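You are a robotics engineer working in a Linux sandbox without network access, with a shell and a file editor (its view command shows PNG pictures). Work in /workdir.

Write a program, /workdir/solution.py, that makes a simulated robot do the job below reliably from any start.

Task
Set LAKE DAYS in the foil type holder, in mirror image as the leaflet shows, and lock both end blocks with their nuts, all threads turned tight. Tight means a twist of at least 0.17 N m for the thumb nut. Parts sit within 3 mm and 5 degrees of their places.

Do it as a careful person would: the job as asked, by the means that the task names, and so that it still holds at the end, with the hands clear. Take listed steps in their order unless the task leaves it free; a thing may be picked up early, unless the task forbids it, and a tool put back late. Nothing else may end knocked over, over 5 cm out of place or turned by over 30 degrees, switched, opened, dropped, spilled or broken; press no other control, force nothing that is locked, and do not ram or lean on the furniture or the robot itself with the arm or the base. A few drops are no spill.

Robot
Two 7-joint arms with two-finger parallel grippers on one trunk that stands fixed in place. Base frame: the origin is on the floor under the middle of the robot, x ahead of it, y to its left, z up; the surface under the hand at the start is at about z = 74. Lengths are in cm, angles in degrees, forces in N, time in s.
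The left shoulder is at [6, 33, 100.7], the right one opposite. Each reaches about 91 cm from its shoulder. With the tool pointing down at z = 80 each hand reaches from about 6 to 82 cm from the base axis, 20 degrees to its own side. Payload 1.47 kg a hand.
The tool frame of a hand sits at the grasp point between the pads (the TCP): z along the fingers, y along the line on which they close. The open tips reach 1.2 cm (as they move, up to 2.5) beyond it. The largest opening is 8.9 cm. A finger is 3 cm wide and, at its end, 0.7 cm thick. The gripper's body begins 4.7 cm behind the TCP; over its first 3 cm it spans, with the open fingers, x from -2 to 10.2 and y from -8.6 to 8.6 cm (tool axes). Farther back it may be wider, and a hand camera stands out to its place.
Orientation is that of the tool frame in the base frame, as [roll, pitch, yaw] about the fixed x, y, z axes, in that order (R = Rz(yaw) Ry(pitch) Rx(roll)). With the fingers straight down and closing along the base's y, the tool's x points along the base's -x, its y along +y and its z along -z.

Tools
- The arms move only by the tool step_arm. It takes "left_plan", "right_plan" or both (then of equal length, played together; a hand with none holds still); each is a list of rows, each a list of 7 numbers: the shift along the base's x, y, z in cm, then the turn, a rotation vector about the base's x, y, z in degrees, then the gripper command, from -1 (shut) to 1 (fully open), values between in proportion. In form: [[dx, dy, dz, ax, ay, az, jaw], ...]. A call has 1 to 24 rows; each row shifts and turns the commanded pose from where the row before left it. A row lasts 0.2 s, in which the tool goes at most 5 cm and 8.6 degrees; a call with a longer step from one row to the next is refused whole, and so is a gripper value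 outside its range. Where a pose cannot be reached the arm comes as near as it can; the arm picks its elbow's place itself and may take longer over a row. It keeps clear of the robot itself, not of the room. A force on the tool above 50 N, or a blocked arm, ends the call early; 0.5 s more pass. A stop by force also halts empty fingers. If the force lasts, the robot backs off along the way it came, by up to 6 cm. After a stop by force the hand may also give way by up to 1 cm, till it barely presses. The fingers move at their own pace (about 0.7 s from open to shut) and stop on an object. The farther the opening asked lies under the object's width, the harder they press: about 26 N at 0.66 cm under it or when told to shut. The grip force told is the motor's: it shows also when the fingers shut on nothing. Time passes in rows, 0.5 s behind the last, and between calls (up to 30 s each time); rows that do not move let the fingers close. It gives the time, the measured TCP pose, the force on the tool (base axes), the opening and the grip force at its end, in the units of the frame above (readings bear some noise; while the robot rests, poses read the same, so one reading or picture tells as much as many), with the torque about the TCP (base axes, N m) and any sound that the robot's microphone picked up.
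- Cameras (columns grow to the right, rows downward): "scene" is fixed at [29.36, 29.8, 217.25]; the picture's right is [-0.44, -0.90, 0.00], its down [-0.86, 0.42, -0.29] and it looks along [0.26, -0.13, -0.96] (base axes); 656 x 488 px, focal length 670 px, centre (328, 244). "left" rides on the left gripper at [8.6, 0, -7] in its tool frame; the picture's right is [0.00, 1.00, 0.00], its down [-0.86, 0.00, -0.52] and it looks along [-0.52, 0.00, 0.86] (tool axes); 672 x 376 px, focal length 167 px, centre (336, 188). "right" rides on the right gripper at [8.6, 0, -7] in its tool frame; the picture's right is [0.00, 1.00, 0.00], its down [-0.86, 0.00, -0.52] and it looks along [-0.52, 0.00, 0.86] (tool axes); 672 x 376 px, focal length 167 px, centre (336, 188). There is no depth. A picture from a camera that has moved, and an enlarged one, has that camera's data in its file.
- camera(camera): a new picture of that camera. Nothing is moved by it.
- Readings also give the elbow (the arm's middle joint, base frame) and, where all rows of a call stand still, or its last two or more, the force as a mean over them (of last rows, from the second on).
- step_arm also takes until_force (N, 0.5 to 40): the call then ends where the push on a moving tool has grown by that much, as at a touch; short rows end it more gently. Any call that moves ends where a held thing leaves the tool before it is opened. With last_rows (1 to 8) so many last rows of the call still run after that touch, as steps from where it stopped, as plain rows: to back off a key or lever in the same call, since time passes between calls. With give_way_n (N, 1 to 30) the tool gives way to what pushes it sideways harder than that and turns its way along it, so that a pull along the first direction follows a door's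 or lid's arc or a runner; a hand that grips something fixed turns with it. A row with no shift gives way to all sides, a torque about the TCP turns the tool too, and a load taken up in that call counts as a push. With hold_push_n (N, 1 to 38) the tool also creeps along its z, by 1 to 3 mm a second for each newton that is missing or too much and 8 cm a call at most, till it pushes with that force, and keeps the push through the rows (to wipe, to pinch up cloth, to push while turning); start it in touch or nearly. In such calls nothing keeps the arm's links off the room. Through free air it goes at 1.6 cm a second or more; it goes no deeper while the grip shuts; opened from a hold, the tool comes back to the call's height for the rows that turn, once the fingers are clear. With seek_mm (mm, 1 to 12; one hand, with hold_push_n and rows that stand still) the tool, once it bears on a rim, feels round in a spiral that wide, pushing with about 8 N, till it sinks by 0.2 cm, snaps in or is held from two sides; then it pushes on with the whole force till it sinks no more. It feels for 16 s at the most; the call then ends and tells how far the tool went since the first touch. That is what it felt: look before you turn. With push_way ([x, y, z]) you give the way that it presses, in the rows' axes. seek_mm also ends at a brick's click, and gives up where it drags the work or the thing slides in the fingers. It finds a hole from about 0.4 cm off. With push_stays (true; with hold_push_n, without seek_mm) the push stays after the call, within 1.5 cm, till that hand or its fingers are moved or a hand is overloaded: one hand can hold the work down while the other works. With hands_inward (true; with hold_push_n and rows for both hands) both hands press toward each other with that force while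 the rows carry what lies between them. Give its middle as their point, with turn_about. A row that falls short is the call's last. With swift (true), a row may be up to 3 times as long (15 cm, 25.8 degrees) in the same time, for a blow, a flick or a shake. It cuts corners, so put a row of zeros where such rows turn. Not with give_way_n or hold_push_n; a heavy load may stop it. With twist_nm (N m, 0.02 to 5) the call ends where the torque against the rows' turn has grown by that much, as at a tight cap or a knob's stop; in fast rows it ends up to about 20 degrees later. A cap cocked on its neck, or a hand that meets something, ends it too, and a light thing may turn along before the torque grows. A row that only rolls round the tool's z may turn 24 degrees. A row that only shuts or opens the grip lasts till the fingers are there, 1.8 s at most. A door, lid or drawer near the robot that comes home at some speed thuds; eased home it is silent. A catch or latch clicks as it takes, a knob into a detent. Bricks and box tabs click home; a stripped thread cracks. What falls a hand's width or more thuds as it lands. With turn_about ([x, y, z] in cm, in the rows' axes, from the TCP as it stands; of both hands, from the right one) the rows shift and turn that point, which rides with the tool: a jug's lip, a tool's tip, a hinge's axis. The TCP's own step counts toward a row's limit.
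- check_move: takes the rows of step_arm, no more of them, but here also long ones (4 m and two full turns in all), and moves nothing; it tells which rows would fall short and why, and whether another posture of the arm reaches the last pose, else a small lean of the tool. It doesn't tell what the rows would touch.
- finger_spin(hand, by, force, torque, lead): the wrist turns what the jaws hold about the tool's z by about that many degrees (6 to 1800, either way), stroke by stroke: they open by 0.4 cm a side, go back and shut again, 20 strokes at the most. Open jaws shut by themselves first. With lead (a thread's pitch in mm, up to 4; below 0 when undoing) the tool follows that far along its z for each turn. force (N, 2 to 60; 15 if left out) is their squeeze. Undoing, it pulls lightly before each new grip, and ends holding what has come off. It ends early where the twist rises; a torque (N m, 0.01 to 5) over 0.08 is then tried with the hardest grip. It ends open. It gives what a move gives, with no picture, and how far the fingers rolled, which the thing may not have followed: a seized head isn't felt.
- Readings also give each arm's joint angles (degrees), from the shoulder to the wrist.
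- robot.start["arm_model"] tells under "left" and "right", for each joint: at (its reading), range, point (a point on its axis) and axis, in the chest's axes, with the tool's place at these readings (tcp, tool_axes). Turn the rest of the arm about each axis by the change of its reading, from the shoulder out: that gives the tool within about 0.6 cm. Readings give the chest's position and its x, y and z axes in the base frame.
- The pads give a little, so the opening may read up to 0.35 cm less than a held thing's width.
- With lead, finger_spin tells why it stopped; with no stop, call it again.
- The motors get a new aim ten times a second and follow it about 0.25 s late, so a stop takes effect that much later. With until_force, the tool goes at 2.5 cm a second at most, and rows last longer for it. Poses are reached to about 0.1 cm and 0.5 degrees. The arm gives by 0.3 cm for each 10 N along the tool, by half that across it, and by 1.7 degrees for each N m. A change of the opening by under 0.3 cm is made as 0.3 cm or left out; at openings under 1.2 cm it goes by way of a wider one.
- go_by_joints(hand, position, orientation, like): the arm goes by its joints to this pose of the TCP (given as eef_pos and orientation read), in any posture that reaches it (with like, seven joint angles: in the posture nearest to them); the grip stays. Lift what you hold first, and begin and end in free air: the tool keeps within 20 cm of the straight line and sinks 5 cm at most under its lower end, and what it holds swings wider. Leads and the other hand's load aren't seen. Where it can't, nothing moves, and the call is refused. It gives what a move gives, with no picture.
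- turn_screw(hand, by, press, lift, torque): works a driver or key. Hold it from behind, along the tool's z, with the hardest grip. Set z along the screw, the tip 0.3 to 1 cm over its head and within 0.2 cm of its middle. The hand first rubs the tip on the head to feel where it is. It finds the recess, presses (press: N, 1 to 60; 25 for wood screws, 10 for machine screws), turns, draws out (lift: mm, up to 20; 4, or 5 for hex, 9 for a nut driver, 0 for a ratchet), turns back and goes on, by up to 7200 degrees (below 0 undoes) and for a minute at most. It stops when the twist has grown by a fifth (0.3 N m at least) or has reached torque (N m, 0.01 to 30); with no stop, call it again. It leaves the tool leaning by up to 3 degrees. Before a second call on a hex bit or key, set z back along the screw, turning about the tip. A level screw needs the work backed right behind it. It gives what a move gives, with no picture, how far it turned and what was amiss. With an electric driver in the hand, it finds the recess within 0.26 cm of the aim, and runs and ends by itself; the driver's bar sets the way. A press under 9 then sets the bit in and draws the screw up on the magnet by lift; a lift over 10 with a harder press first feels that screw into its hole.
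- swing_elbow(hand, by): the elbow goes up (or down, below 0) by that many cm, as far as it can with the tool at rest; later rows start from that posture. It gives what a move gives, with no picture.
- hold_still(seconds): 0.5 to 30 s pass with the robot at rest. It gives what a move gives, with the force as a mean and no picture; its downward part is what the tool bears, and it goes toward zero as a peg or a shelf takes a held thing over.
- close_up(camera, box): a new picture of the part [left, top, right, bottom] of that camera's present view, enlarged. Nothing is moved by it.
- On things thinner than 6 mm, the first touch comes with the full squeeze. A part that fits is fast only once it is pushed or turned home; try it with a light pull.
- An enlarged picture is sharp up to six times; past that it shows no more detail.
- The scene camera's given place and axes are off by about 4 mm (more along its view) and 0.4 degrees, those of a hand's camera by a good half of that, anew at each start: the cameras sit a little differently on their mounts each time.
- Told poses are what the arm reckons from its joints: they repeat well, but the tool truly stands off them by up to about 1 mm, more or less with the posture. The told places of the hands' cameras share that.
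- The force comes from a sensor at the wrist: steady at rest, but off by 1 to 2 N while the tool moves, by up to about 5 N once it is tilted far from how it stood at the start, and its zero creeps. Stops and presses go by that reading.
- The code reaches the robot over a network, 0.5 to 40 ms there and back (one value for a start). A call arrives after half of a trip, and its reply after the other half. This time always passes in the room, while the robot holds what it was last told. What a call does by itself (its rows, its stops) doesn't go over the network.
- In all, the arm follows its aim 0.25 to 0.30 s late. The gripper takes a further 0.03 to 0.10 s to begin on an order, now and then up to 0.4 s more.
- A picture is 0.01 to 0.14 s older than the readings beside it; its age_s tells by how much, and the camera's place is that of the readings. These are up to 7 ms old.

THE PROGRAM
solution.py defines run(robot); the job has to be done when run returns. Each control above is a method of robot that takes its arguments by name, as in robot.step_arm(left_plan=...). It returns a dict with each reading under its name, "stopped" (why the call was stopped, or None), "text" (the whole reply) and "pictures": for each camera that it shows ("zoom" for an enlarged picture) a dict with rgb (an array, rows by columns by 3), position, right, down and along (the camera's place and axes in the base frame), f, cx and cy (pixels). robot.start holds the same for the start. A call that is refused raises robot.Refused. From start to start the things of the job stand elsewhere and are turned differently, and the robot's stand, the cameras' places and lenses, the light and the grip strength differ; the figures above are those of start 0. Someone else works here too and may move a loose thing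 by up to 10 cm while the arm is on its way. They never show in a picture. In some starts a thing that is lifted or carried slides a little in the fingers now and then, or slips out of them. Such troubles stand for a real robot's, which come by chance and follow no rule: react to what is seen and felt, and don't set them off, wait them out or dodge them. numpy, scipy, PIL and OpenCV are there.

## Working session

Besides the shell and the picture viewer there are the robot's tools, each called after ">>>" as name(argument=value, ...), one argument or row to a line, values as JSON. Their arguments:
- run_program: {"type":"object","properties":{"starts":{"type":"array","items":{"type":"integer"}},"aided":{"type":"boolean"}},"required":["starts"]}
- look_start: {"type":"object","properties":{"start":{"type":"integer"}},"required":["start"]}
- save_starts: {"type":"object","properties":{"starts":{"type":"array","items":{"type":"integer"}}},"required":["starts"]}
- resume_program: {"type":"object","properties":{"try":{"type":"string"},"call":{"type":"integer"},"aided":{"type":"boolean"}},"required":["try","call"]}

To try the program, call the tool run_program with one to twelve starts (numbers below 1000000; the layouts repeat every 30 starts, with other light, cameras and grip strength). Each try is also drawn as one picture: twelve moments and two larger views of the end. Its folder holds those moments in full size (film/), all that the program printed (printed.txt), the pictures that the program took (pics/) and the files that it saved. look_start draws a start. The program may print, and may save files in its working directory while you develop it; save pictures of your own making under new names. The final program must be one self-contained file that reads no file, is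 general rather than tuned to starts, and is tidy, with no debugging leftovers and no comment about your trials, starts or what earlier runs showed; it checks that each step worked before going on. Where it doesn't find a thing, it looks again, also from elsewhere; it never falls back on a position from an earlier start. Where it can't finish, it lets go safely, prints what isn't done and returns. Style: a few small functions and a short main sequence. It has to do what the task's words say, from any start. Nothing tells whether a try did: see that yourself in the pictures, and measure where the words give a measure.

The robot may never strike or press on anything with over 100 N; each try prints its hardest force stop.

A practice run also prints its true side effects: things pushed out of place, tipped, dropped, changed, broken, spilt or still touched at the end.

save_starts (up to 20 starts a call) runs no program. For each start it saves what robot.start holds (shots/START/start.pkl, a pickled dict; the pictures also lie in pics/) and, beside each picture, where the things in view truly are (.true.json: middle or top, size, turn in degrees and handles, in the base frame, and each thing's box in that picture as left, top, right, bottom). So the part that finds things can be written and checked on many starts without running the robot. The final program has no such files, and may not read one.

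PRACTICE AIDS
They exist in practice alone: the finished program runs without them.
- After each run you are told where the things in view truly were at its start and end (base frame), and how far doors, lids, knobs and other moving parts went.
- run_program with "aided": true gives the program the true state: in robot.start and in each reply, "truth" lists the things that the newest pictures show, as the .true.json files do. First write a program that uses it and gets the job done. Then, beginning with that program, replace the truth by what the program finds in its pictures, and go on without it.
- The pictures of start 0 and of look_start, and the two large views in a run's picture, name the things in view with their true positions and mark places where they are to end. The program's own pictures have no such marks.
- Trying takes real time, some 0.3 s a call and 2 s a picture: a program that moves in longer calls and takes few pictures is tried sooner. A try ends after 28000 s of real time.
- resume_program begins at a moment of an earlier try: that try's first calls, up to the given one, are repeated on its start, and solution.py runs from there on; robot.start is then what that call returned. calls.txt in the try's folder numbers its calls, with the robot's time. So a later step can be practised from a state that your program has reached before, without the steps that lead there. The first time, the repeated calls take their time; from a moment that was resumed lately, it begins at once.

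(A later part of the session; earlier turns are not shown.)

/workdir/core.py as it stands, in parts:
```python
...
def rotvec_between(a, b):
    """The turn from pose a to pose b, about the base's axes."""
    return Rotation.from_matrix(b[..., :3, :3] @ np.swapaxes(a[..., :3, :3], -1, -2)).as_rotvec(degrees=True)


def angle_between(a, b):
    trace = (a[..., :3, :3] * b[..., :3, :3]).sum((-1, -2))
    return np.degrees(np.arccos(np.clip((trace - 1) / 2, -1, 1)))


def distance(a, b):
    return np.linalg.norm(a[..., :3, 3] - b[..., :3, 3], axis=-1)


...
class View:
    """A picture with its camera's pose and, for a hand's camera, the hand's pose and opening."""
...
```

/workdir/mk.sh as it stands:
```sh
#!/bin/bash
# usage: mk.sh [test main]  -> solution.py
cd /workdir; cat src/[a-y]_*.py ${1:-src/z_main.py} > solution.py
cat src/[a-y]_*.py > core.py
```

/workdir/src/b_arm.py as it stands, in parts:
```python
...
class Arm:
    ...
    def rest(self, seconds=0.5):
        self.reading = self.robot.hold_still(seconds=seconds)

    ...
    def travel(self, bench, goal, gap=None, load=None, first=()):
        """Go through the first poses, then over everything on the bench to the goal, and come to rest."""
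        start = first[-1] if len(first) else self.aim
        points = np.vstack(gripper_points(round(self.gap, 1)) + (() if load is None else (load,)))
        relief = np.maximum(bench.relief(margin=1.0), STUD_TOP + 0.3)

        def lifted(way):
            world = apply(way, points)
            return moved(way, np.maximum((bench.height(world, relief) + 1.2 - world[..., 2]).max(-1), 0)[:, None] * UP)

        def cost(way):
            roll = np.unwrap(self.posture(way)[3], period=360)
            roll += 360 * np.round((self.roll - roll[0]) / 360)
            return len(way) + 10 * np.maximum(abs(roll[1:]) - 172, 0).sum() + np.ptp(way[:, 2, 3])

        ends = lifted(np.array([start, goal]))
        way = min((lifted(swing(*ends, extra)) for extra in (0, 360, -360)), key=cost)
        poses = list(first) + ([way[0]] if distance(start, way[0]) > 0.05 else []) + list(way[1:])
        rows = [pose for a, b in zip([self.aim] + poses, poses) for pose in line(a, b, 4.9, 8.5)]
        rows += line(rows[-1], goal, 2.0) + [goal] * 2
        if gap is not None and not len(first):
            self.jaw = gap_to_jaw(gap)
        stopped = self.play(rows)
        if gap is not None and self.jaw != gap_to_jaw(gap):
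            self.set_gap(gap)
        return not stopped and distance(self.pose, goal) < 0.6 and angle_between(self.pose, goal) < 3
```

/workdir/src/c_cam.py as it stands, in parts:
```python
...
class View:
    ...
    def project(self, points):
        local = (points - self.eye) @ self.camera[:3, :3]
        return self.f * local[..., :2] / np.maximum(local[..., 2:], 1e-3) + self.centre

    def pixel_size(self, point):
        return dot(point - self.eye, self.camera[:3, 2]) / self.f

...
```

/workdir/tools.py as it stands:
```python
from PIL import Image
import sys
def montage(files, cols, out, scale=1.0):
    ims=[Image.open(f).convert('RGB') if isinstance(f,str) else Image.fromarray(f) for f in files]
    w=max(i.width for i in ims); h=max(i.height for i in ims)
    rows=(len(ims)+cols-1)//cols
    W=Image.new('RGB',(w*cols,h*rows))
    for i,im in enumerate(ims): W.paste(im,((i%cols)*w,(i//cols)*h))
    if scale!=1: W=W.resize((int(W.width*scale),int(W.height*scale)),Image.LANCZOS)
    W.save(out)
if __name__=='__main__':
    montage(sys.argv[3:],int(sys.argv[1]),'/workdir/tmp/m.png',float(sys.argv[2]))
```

>>> run_program(
  starts=[2,10],
  aided=true,
)

```text
start 2: the program ran to its end; ended at 171 s after 135 calls; force stops 0; side effects: none; picture: runs/010_start2/film.png
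truly, at the start (base frame, cm): letter l type middle [76.9, 29.9, 76.4], turned -52.0 degrees; letter a type middle [47.1, -21.0, 75.6], turned 69.0 degrees; letter k type middle [49.7, 25.7, 76.4], turned -175.0 degrees; letter e type middle [68.4, -27.2, 76.4], turned -61.0 degrees; word space middle [52.1, -12.1, 76.2], turned -58.0 degrees; letter d type middle [63.2, 23.3, 76.8], turned 158.0 degrees; letter a type middle [67.7, 39.5, 75.1], turned -93.0 degrees; letter y type middle [77.9, -38.1, 76.4], turned 142.0 degrees; letter s type middle [53.9, -19.7, 76.4], turned -84.0 degrees; end block middle [72.5, -38.4, 76.5], turned -90.0 degrees; end block middle [72.5, 27.6, 76.5], turned -90.0 degrees; thumb nut middle [48.2, -32.5, 75.3], turned -91.0 degrees; thumb nut middle [49.4, 17.6, 75.8], turned 141.0 degrees; letter n type middle [55.8, 21.0, 76.8], turned -90.0 degrees; type holder middle [65.2, -6.5, 77.0], turned -90.0 degrees; letter r type middle [55.8, -39.8, 76.8], turned -90.0 degrees
truly, at the end (base frame, cm): letter l type middle [76.9, 29.9, 76.4], turned -52.0 degrees; letter a type middle [47.1, -21.0, 75.6], turned 69.0 degrees; letter k type middle [49.7, 25.7, 76.4], turned -175.0 degrees; letter e type middle [68.4, -27.2, 76.4], turned -61.0 degrees; word space middle [52.1, -12.1, 76.2], turned -58.0 degrees; letter d type middle [63.2, 23.3, 76.8], turned 158.0 degrees; letter a type middle [74.0, 41.0, 75.1], turned -60.0 degrees; letter y type middle [77.9, -38.1, 76.4], turned 142.0 degrees; letter s type middle [53.9, -19.7, 76.4], turned -84.0 degrees; end block middle [72.5, -38.4, 76.5], turned -90.0 degrees; end block middle [72.5, 27.6, 76.5], turned -90.0 degrees; thumb nut middle [48.2, -32.5, 75.3], turned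 -91.0 degrees; thumb nut middle [49.4, 17.6, 75.8], turned 141.0 degrees; letter r type middle [55.8, -39.8, 76.8], turned -90.0 degrees; letter n type middle [55.8, 21.0, 76.8], turned -90.0 degrees
left [-0.19  0.01  0.08] [-0.03 -0.07 -0.07] [60.08 -6.54 76.62] -89.96 0.69
right [-0.15  0.17 -0.16] [-0.02 -0.01  0.06] [59.9  -6.38 76.75] -90.01 0.76
sim 171.2 real 309 70 {'step_arm': 221, 'close_up': 80}

start 10: the program ran to its end; ended at 154 s after 125 calls; force stops 0; side effects: none; picture: runs/010_start10/film.png
truly, at the start (base frame, cm): letter l type middle [52.9, 10.5, 76.4], turned 173.0 degrees; letter a type middle [46.6, -13.0, 75.1], turned 169.0 degrees; letter k type middle [68.8, 41.0, 76.4], turned 97.0 degrees; letter e type middle [66.4, -44.1, 76.4], turned -158.0 degrees; word space middle [53.4, -14.1, 76.2], turned -29.0 degrees; letter d type middle [71.8, 22.0, 76.4], turned 115.0 degrees; letter a type middle [56.2, 39.7, 76.4], turned -48.0 degrees; letter y type middle [50.2, -18.2, 76.4], turned -98.0 degrees; letter s type middle [60.5, -41.4, 76.4], turned 76.0 degrees; end block middle [72.5, -33.4, 76.5], turned -90.0 degrees; end block middle [72.5, 32.6, 76.5], turned -90.0 degrees; thumb nut middle [50.4, -2.4, 75.8], turned 66.0 degrees; thumb nut middle [47.2, 14.5, 75.1], turned -90.0 degrees; letter n type middle [55.8, 26.0, 76.8], turned -90.0 degrees; letter r type middle [55.8, -34.8, 76.8], turned -90.0 degrees; letter f type middle [62.2, 20.2, 76.8], turned -90.0 degrees
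truly, at the end (base frame, cm): letter l type middle [52.9, 10.5, 76.4], turned 173.0 degrees; letter a type middle [46.6, -13.0, 75.1], turned 169.0 degrees; letter k type middle [68.8, 41.0, 76.4], turned 97.0 degrees; letter e type middle [66.4, -44.1, 76.4], turned -158.0 degrees; word space middle [53.4, -14.1, 76.2], turned -29.0 degrees; letter d type middle [71.8, 22.0, 76.4], turned 115.0 degrees; letter a type middle [56.2, 39.7, 76.4], turned -48.0 degrees; letter y type middle [50.2, -18.2, 76.4], turned -98.0 degrees; letter s type middle [60.5, -41.4, 76.4], turned 76.0 degrees; end block middle [72.5, -33.4, 76.5], turned -90.0 degrees; end block middle [72.5, 32.6, 76.5], turned -90.0 degrees; thumb nut middle [50.4, -2.4, 75.8], turned 66.0 degrees; thumb nut middle [47.2, 14.5, 75.1], turned -90.0 degrees; letter r type middle [55.8, -34.8, 76.8], turned -90.0 degrees; letter n type middle [55.8, 26.0, 76.8], turned -90.0 degrees
truly, parts that move: pick-up locker 13 door turns from 0 (shut) to 100 (open) degrees: 0 at the start, 0 to 0 on the way, 0 at the end
left [ 0.19 -0.09  0.62] [-0.01  0.11  0.01] [59.9  -1.46 76.6 ] -90.01 0.71
right [ 0.05  0.01 -0.47] [-0.02  0.08 -0.03] [60.1  -1.34 76.69] -90.17 0.68
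sim 154.0 real 285 65 {'step_arm': 205, 'close_up': 72}
```

```bash
cd /workdir && cat > dat.py <<'EOF'
import sys; sys.path.insert(0,'/workdir')
from core import *
import pickle,glob,time
from tools import montage
np.set_printoptions(suppress=True,precision=2,linewidth=200)
def load(i):
    D=pickle.load(open(sorted(glob.glob(f'/workdir/runs/*_start{i}/data.pkl'))[-1],'rb'))
    return D
def view(D,p):
    v=View(p,D['mounts'][p['hand']],8.88); v.rgb=p['rgb']; v.hand=p['hand']; return v
EOF
python3 -c "
from dat import *
D=load(2)
montage([p['rgb'] for p in D['log'] if p['tag']=='survey'][:10],2,'tmp/m.png')
for s,ok,goal,pose,j,st,clock,text in D['track'][:60]: print(s[0],ok,clock,goal[:3,3],pose[:3,3]-goal[:3,3],rotvec_between(goal,pose),j[6],st)
"
```

```text
r True 6.9 [ 34.01 -50.01 100.71] [-0.04  0.01  0.07] [ 0.2 -0.1  0. ] -11.1 None
l True 13.5 [43.  23.5 83.8] [-0.12 -0.05 -0.02] [-0.1  0.2 -0.2] 14.1 None
l True 17.4 [32.43 29.5  95.7 ] [-0.11 -0.08 -0.01] [-0.2  0.1 -0.1] 9.1 None
l True 19.9 [43.43 11.5  95.7 ] [-0.13 -0.1  -0.04] [ 0.1 -0.1 -0.1] 28.8 None
l True 22.5 [54.43 29.5  95.7 ] [-0.14 -0.05  0.02] [ 0.1 -0.  -0.1] 4.2 None
l True 24.8 [64.43 11.5  95.7 ] [-0.12 -0.05  0.  ] [ 0.1 -0.  -0.1] 21.8 None
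l True 27.1 [73.43 29.5  95.7 ] [-0.12 -0.06 -0.01] [0.1 0.  0. ] 3.6 None
l True 30.3 [68.33 29.9  86.3 ] [-0.17 -0.05  0.01] [ 0.1 -0.1 -0.1] 3.6 None
l True 32.2 [71.15 40.01 84.3 ] [-0.14 -0.08 -0.06] [ 0.03 -0.1  -0.1 ] 7.8 None
l True 35.1 [43.64 31.76 86.3 ] [-0.16 -0.02 -0.03] [-0.28  0.14  0.1 ] -44.5 None
l True 37.3 [46.93 39.23 84.3 ] [-0.12 -0.02 -0.06] [0.03 0.1  0.  ] -23.6 None
l True 39.5 [57.14 29.36 86.7 ] [-0.19 -0.1  -0.01] [ 0.07  0.21 -0.1 ] -38.6 None
l True 41.4 [65.88 35.09 84.7 ] [-0.16 -0.08 -0.09] [ 0.1   0.17 -0.2 ] -30.1 None
l True 43.4 [59.42 41.72 85.  ] [-0.19 -0.07  0.01] [ 0.12  0.07 -0.1 ] -23.9 None
l True 45.5 [74.13 39.5  83.  ] [-0.16 -0.07 -0.03] [ 0.2  0.1 -0.1] -5.8 None
l True 47.8 [60.28 50.22 83.  ] [-0.11 -0.04  0.  ] [-0.12 -0.19 -0.  ] 8.7 None
l True 50.8 [55.55 30.93 83.  ] [-0.16  0.01 -0.06] [ 0.2 -0.1 -0. ] 88.7 None
l True 54.6 [62.64 25.5  80.24] [-0.16  0.   -0.03] [ 0.11 -0.12 -0.07] 65.3 None
l True 57.3 [66.44 21.54 86.4 ] [-0.24 -0.04 -0.06] [ 0.   0.  -0.3] 53.8 None
l True 59.2 [74.86 26.19 84.4 ] [-0.18 -0.05 -0.03] [-0.  -0.   0.1] 35.0 None
l True 62.2 [41.98 21.89 85.7 ] [-0.21 -0.01 -0.1 ] [ 0.14  0.04 -0.1 ] -14.1 None
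l True 64.3 [42.4  30.09 83.7 ] [-0.2  -0.01 -0.1 ] [-0.2  0.2  0.1] 3.7 None
l True 66.3 [47.52 23.22 86.7 ] [-0.23 -0.06 -0.11] [-0.22 -0.04 -0.1 ] -2.0 None
l True 68.3 [59.78 21.93 84.7 ] [-0.18 -0.02 -0.06] [ 0.1 -0.1  0. ] 13.9 None
l True 70.0 [53.92 17.42 86.7 ] [-0.17 -0.05 -0.08] [-0.17  0.15 -0.1 ] 5.1 None
l True 72.2 [65.39 12.24 84.7 ] [-0.19 -0.03 -0.1 ] [ 0.1  -0.03 -0.1 ] 8.1 None
l True 76.0 [ 34.01  49.99 100.71] [-0.17 -0.13 -0.12] [ 0.2  0.2 -0. ] -24.3 None
r True 78.4 [ 43.  -36.5  83.8] [-0.04  0.    0.07] [-0.1 -0.1  0.1] -0.2 None
r True 82.3 [ 32.43 -42.5   95.7 ] [-0.05  0.03  0.08] [0.1 0.  0.1] 0.2 None
r True 84.8 [ 43.43 -24.5   95.7 ] [-0.04  0.01  0.07] [0.1 0.  0.1] 17.0 None
r True 87.3 [ 54.43 -42.5   95.7 ] [-0.04  0.02  0.04] [0.1 0.  0.1] -13.7 None
r True 89.7 [ 64.43 -24.5   95.7 ] [-0.06 -0.    0.06] [0.1 0.  0.1] 1.2 None
r True 92.0 [ 71.82 -42.5   94.88] [-0.09  0.05  0.09] [-0.1  -0.    0.09] -16.9 None
r True 96.5 [ 44.88 -29.28  85.5 ] [-0.12 -0.    0.09] [-0.22 -0.04  0.  ] -67.8 None
r True 98.7 [ 57.81 -28.42  83.5 ] [-0.09 -0.05  0.12] [ 0.17 -0.1   0.  ] -61.0 None
r True 101.4 [ 49.32 -14.28  83.5 ] [-0.07 -0.04  0.11] [-0.04 -0.22  0.2 ] -82.9 None
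r True 103.7 [ 36.38 -28.42  83.5 ] [-0.13 -0.02  0.11] [-0.  -0.   0.1] -106.6 None
r True 108.3 [ 42.04 -35.    80.74] [-0.02 -0.1   0.18] [ 0.05 -0.24  0.19] -83.8 None
r True 111.0 [ 62.34 -33.26  86.3 ] [-0.09 -0.07  0.12] [ 0.07 -0.21 -0.2 ] -55.2 None
r True 112.9 [ 68.36 -22.77  84.3 ] [-0.05 -0.05  0.14] [ 0.12 -0.19  0.1 ] -59.4 None
r True 115.7 [ 54.32 -20.38  86.1 ] [-0.08 -0.05  0.17] [ 0.03 -0.1  -0.  ] -93.8 None
r True 117.6 [ 64.25 -20.67  84.1 ] [-0.05 -0.05  0.12] [ 0.2 -0.1  0.3] -85.7 None
r True 120.0 [54.32 -5.38 84.1 ] [-0.1  -0.07  0.13] [-0.03  0.1  -0.  ] -79.0 None
r True 122.3 [ 43.16 -18.16  84.1 ] [-0.07 -0.05  0.16] [-0.   0.  -0.1] -112.7 None
r True 124.5 [ 57.61 -25.4   84.1 ] [-0.09 -0.1   0.12] [-0.04  0.22 -0.2 ] -161.5 None
r True 128.0 [ 79.35 -45.22  84.97] [-0.04 -0.02  0.14] [-0.04 -0.07  0.19] -113.8 None
r True 130.3 [ 85.44 -42.98  83.11] [-0.02 -0.03  0.18] [ 0.05  0.05 -0.02] -87.7 None
r True 134.4 [ 61.32 -23.98  86.3 ] [-0.06 -0.07  0.19] [-0.09  0.05  0.1 ] -147.6 None
r True 136.8 [ 66.8  -26.01  82.4 ] [-0.08 -0.05  0.2 ] [ 0.19 -0.08  0.06] -129.3 None
r True 139.3 [ 72.5  -46.97  86.4 ] [-0.09 -0.11  0.23] [-0.2 -0.   0.2] -113.2 None
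r True 141.2 [ 79.73 -44.64  82.73] [-0.12 -0.06  0.19] [ 0.32 -0.15 -0.08] -99.9 None
r True 144.3 [ 54.26 -38.56  85.2 ] [-0.07  0.04  0.18] [ 0.07 -0.07  0.1 ] -148.3 None
r True 146.7 [ 62.56 -38.66  81.3 ] [-0.06 -0.06  0.17] [0.22 0.03 0.19] -137.1 None
r True 149.2 [ 54.26 -23.56  83.2 ] [-0.07 -0.01  0.12] [-0.07 -0.07 -0.1 ] -130.6 None
r True 151.8 [ 39.26 -38.56  83.2 ] [-0.13  0.01  0.15] [ 0.14 -0.14 -0.1 ] -135.0 None
r True 156.3 [ 44.07 -48.49  80.01] [-0.12  0.02  0.16] [-0.22 -0.14  0.15] -114.3 None
r True 159.5 [ 53.58 -48.08  86.7 ] [-0.1   0.02  0.15] [-0.03 -0.1   0.2 ] -106.8 None
r True 161.7 [ 57.75 -35.94  84.7 ] [-0.07  0.06  0.11] [0.1 0.  0. ] -107.9 None
r True 164.4 [ 73.28 -14.78  84.9 ] [-0.12 -0.02  0.15] [ 0.14 -0.24 -0.  ] -71.0 None
r True 167.1 [ 72.84 -20.32  80.82] [-0.04  0.01  0.12] [-0.02 -0.27  0.03] -67.9 None
```

View /workdir/tmp/m.png

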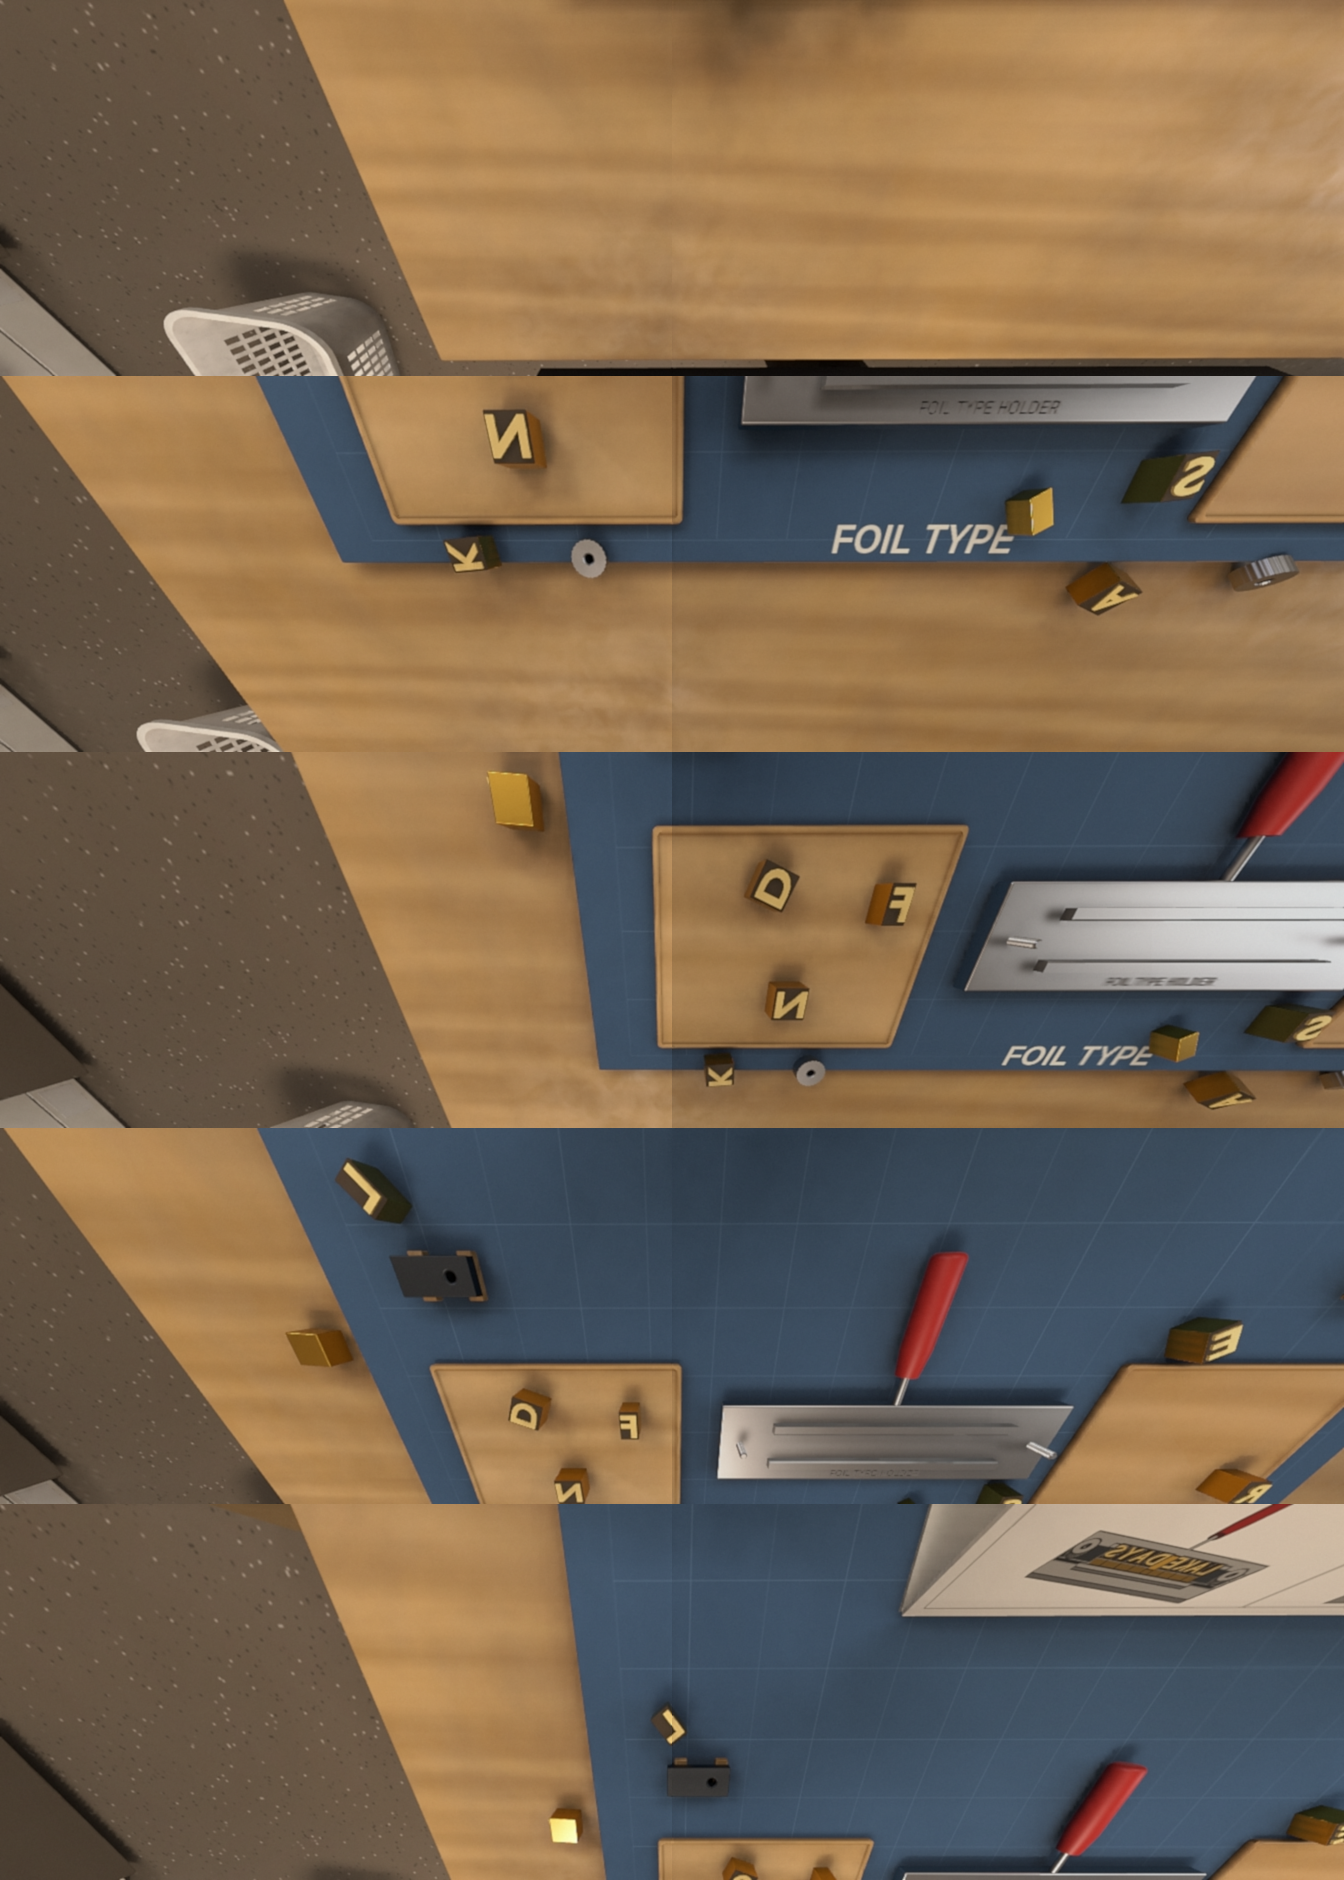

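```bash
cd /workdir && python3 -c "
from dat import *
ims=[]
for i in (2,10):
    D=load(i); T={(t['name'],tuple(t['centre'])):t for t in D['truth']}
    for k,t in T.items():
        ps=[p for p in D['log'] if p['tag']==k]
        if len(ps)==5:
            print(i,k,t['tilt'],t['yaw'],[round(p['f']) for p in ps])
            for p in ps:
                v=view(D,p); u=v.project(np.array(k[1])); s=2.6/v.pixel_size(np.array(k[1]))
                M=np.array([[2*s/260,0,u[0]-s],[0,2*s/260,u[1]-s]])
                ims.append(cv2.warpAffine(p['rgb'],M,(260,260),flags=cv2.INTER_CUBIC|cv2.WARP_INVERSE_MAP))
montage(ims,5,'tmp/m.png')
"
```

```text
2 ('letter a type', (47.1, -21.0, 75.6)) 29 69.0 [802, 997, 1002, 1002, 997]
2 ('word space', (52.1, -12.1, 76.2)) 0 -58.0 [802, 680, 997, 997, 702]
2 ('letter a type', (67.7, 39.5, 75.1)) 90 -93.0 [785, 1002, 997, 680, 997]
2 ('thumb nut', (48.2, -32.5, 75.3)) 45 -91.0 [1002, 748, 997, 997, 997]
10 ('letter a type', (46.6, -13.0, 75.1)) 90 169.0 [774, 944, 1002, 1002, 920]
10 ('word space', (53.4, -14.1, 76.2)) 0 -29.0 [769, 938, 997, 1002, 997]
10 ('thumb nut', (47.2, 14.5, 75.1)) 90 -90.0 [897, 997, 672, 690, 1002]
```

View /workdir/tmp/m.png

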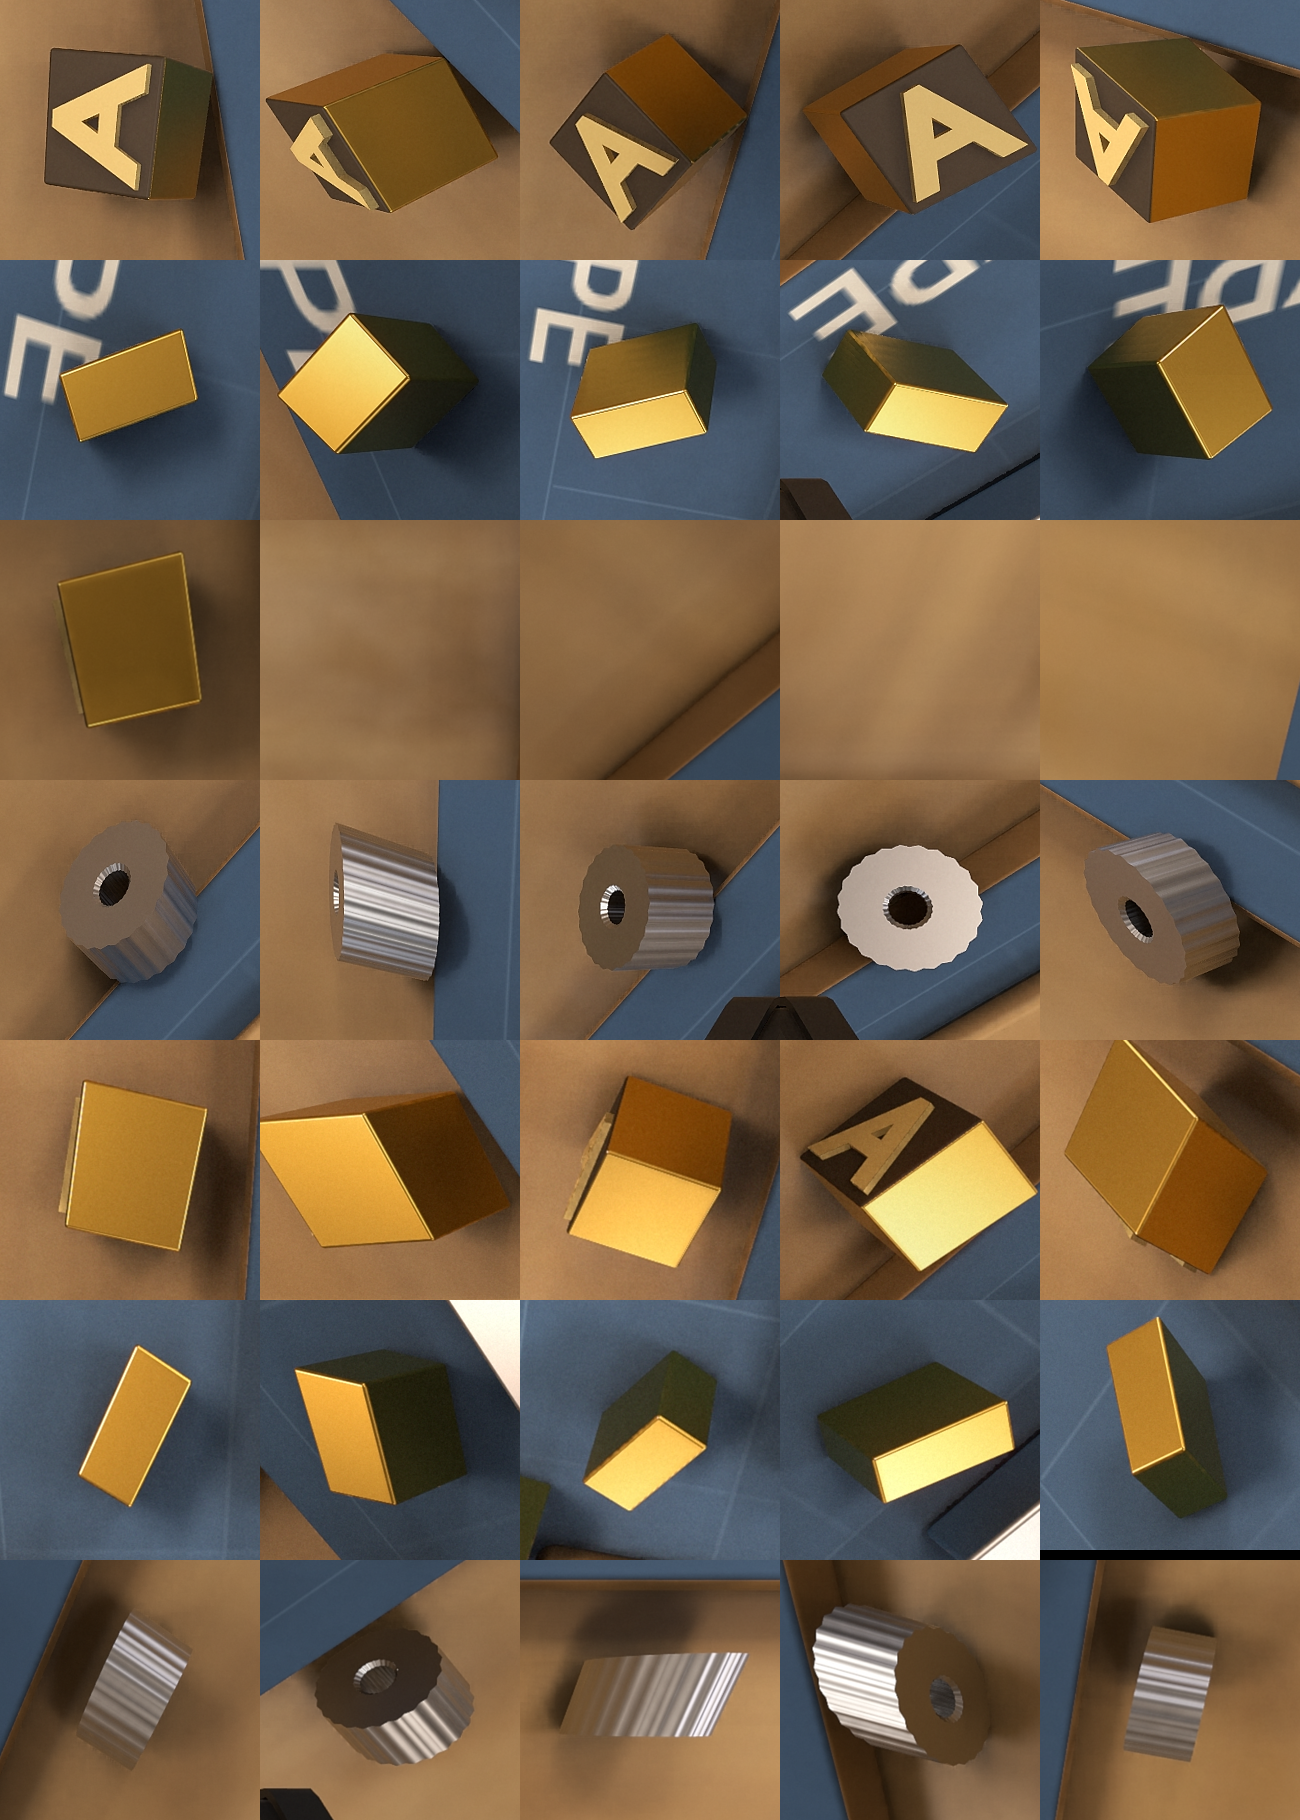

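```bash
cd /workdir && python3 - <<'EOF'
s=open('src/b_arm.py').read()
s=s.replace("""        return not stopped and distance(self.pose, goal) < 0.6 and angle_between(self.pose, goal) < 3
""","""        arrived = not stopped and distance(self.pose, goal) < 0.6 and angle_between(self.pose, goal) < 3
        if arrived:
            self.aim = self.pose
        return arrived
""")
open('src/b_arm.py','w').write(s)
EOF
./mk.sh tmp/main_data.py; df -h /workdir | tail -1
```

```text
/dev/vda        252G  1.8G   80G   3% /
```

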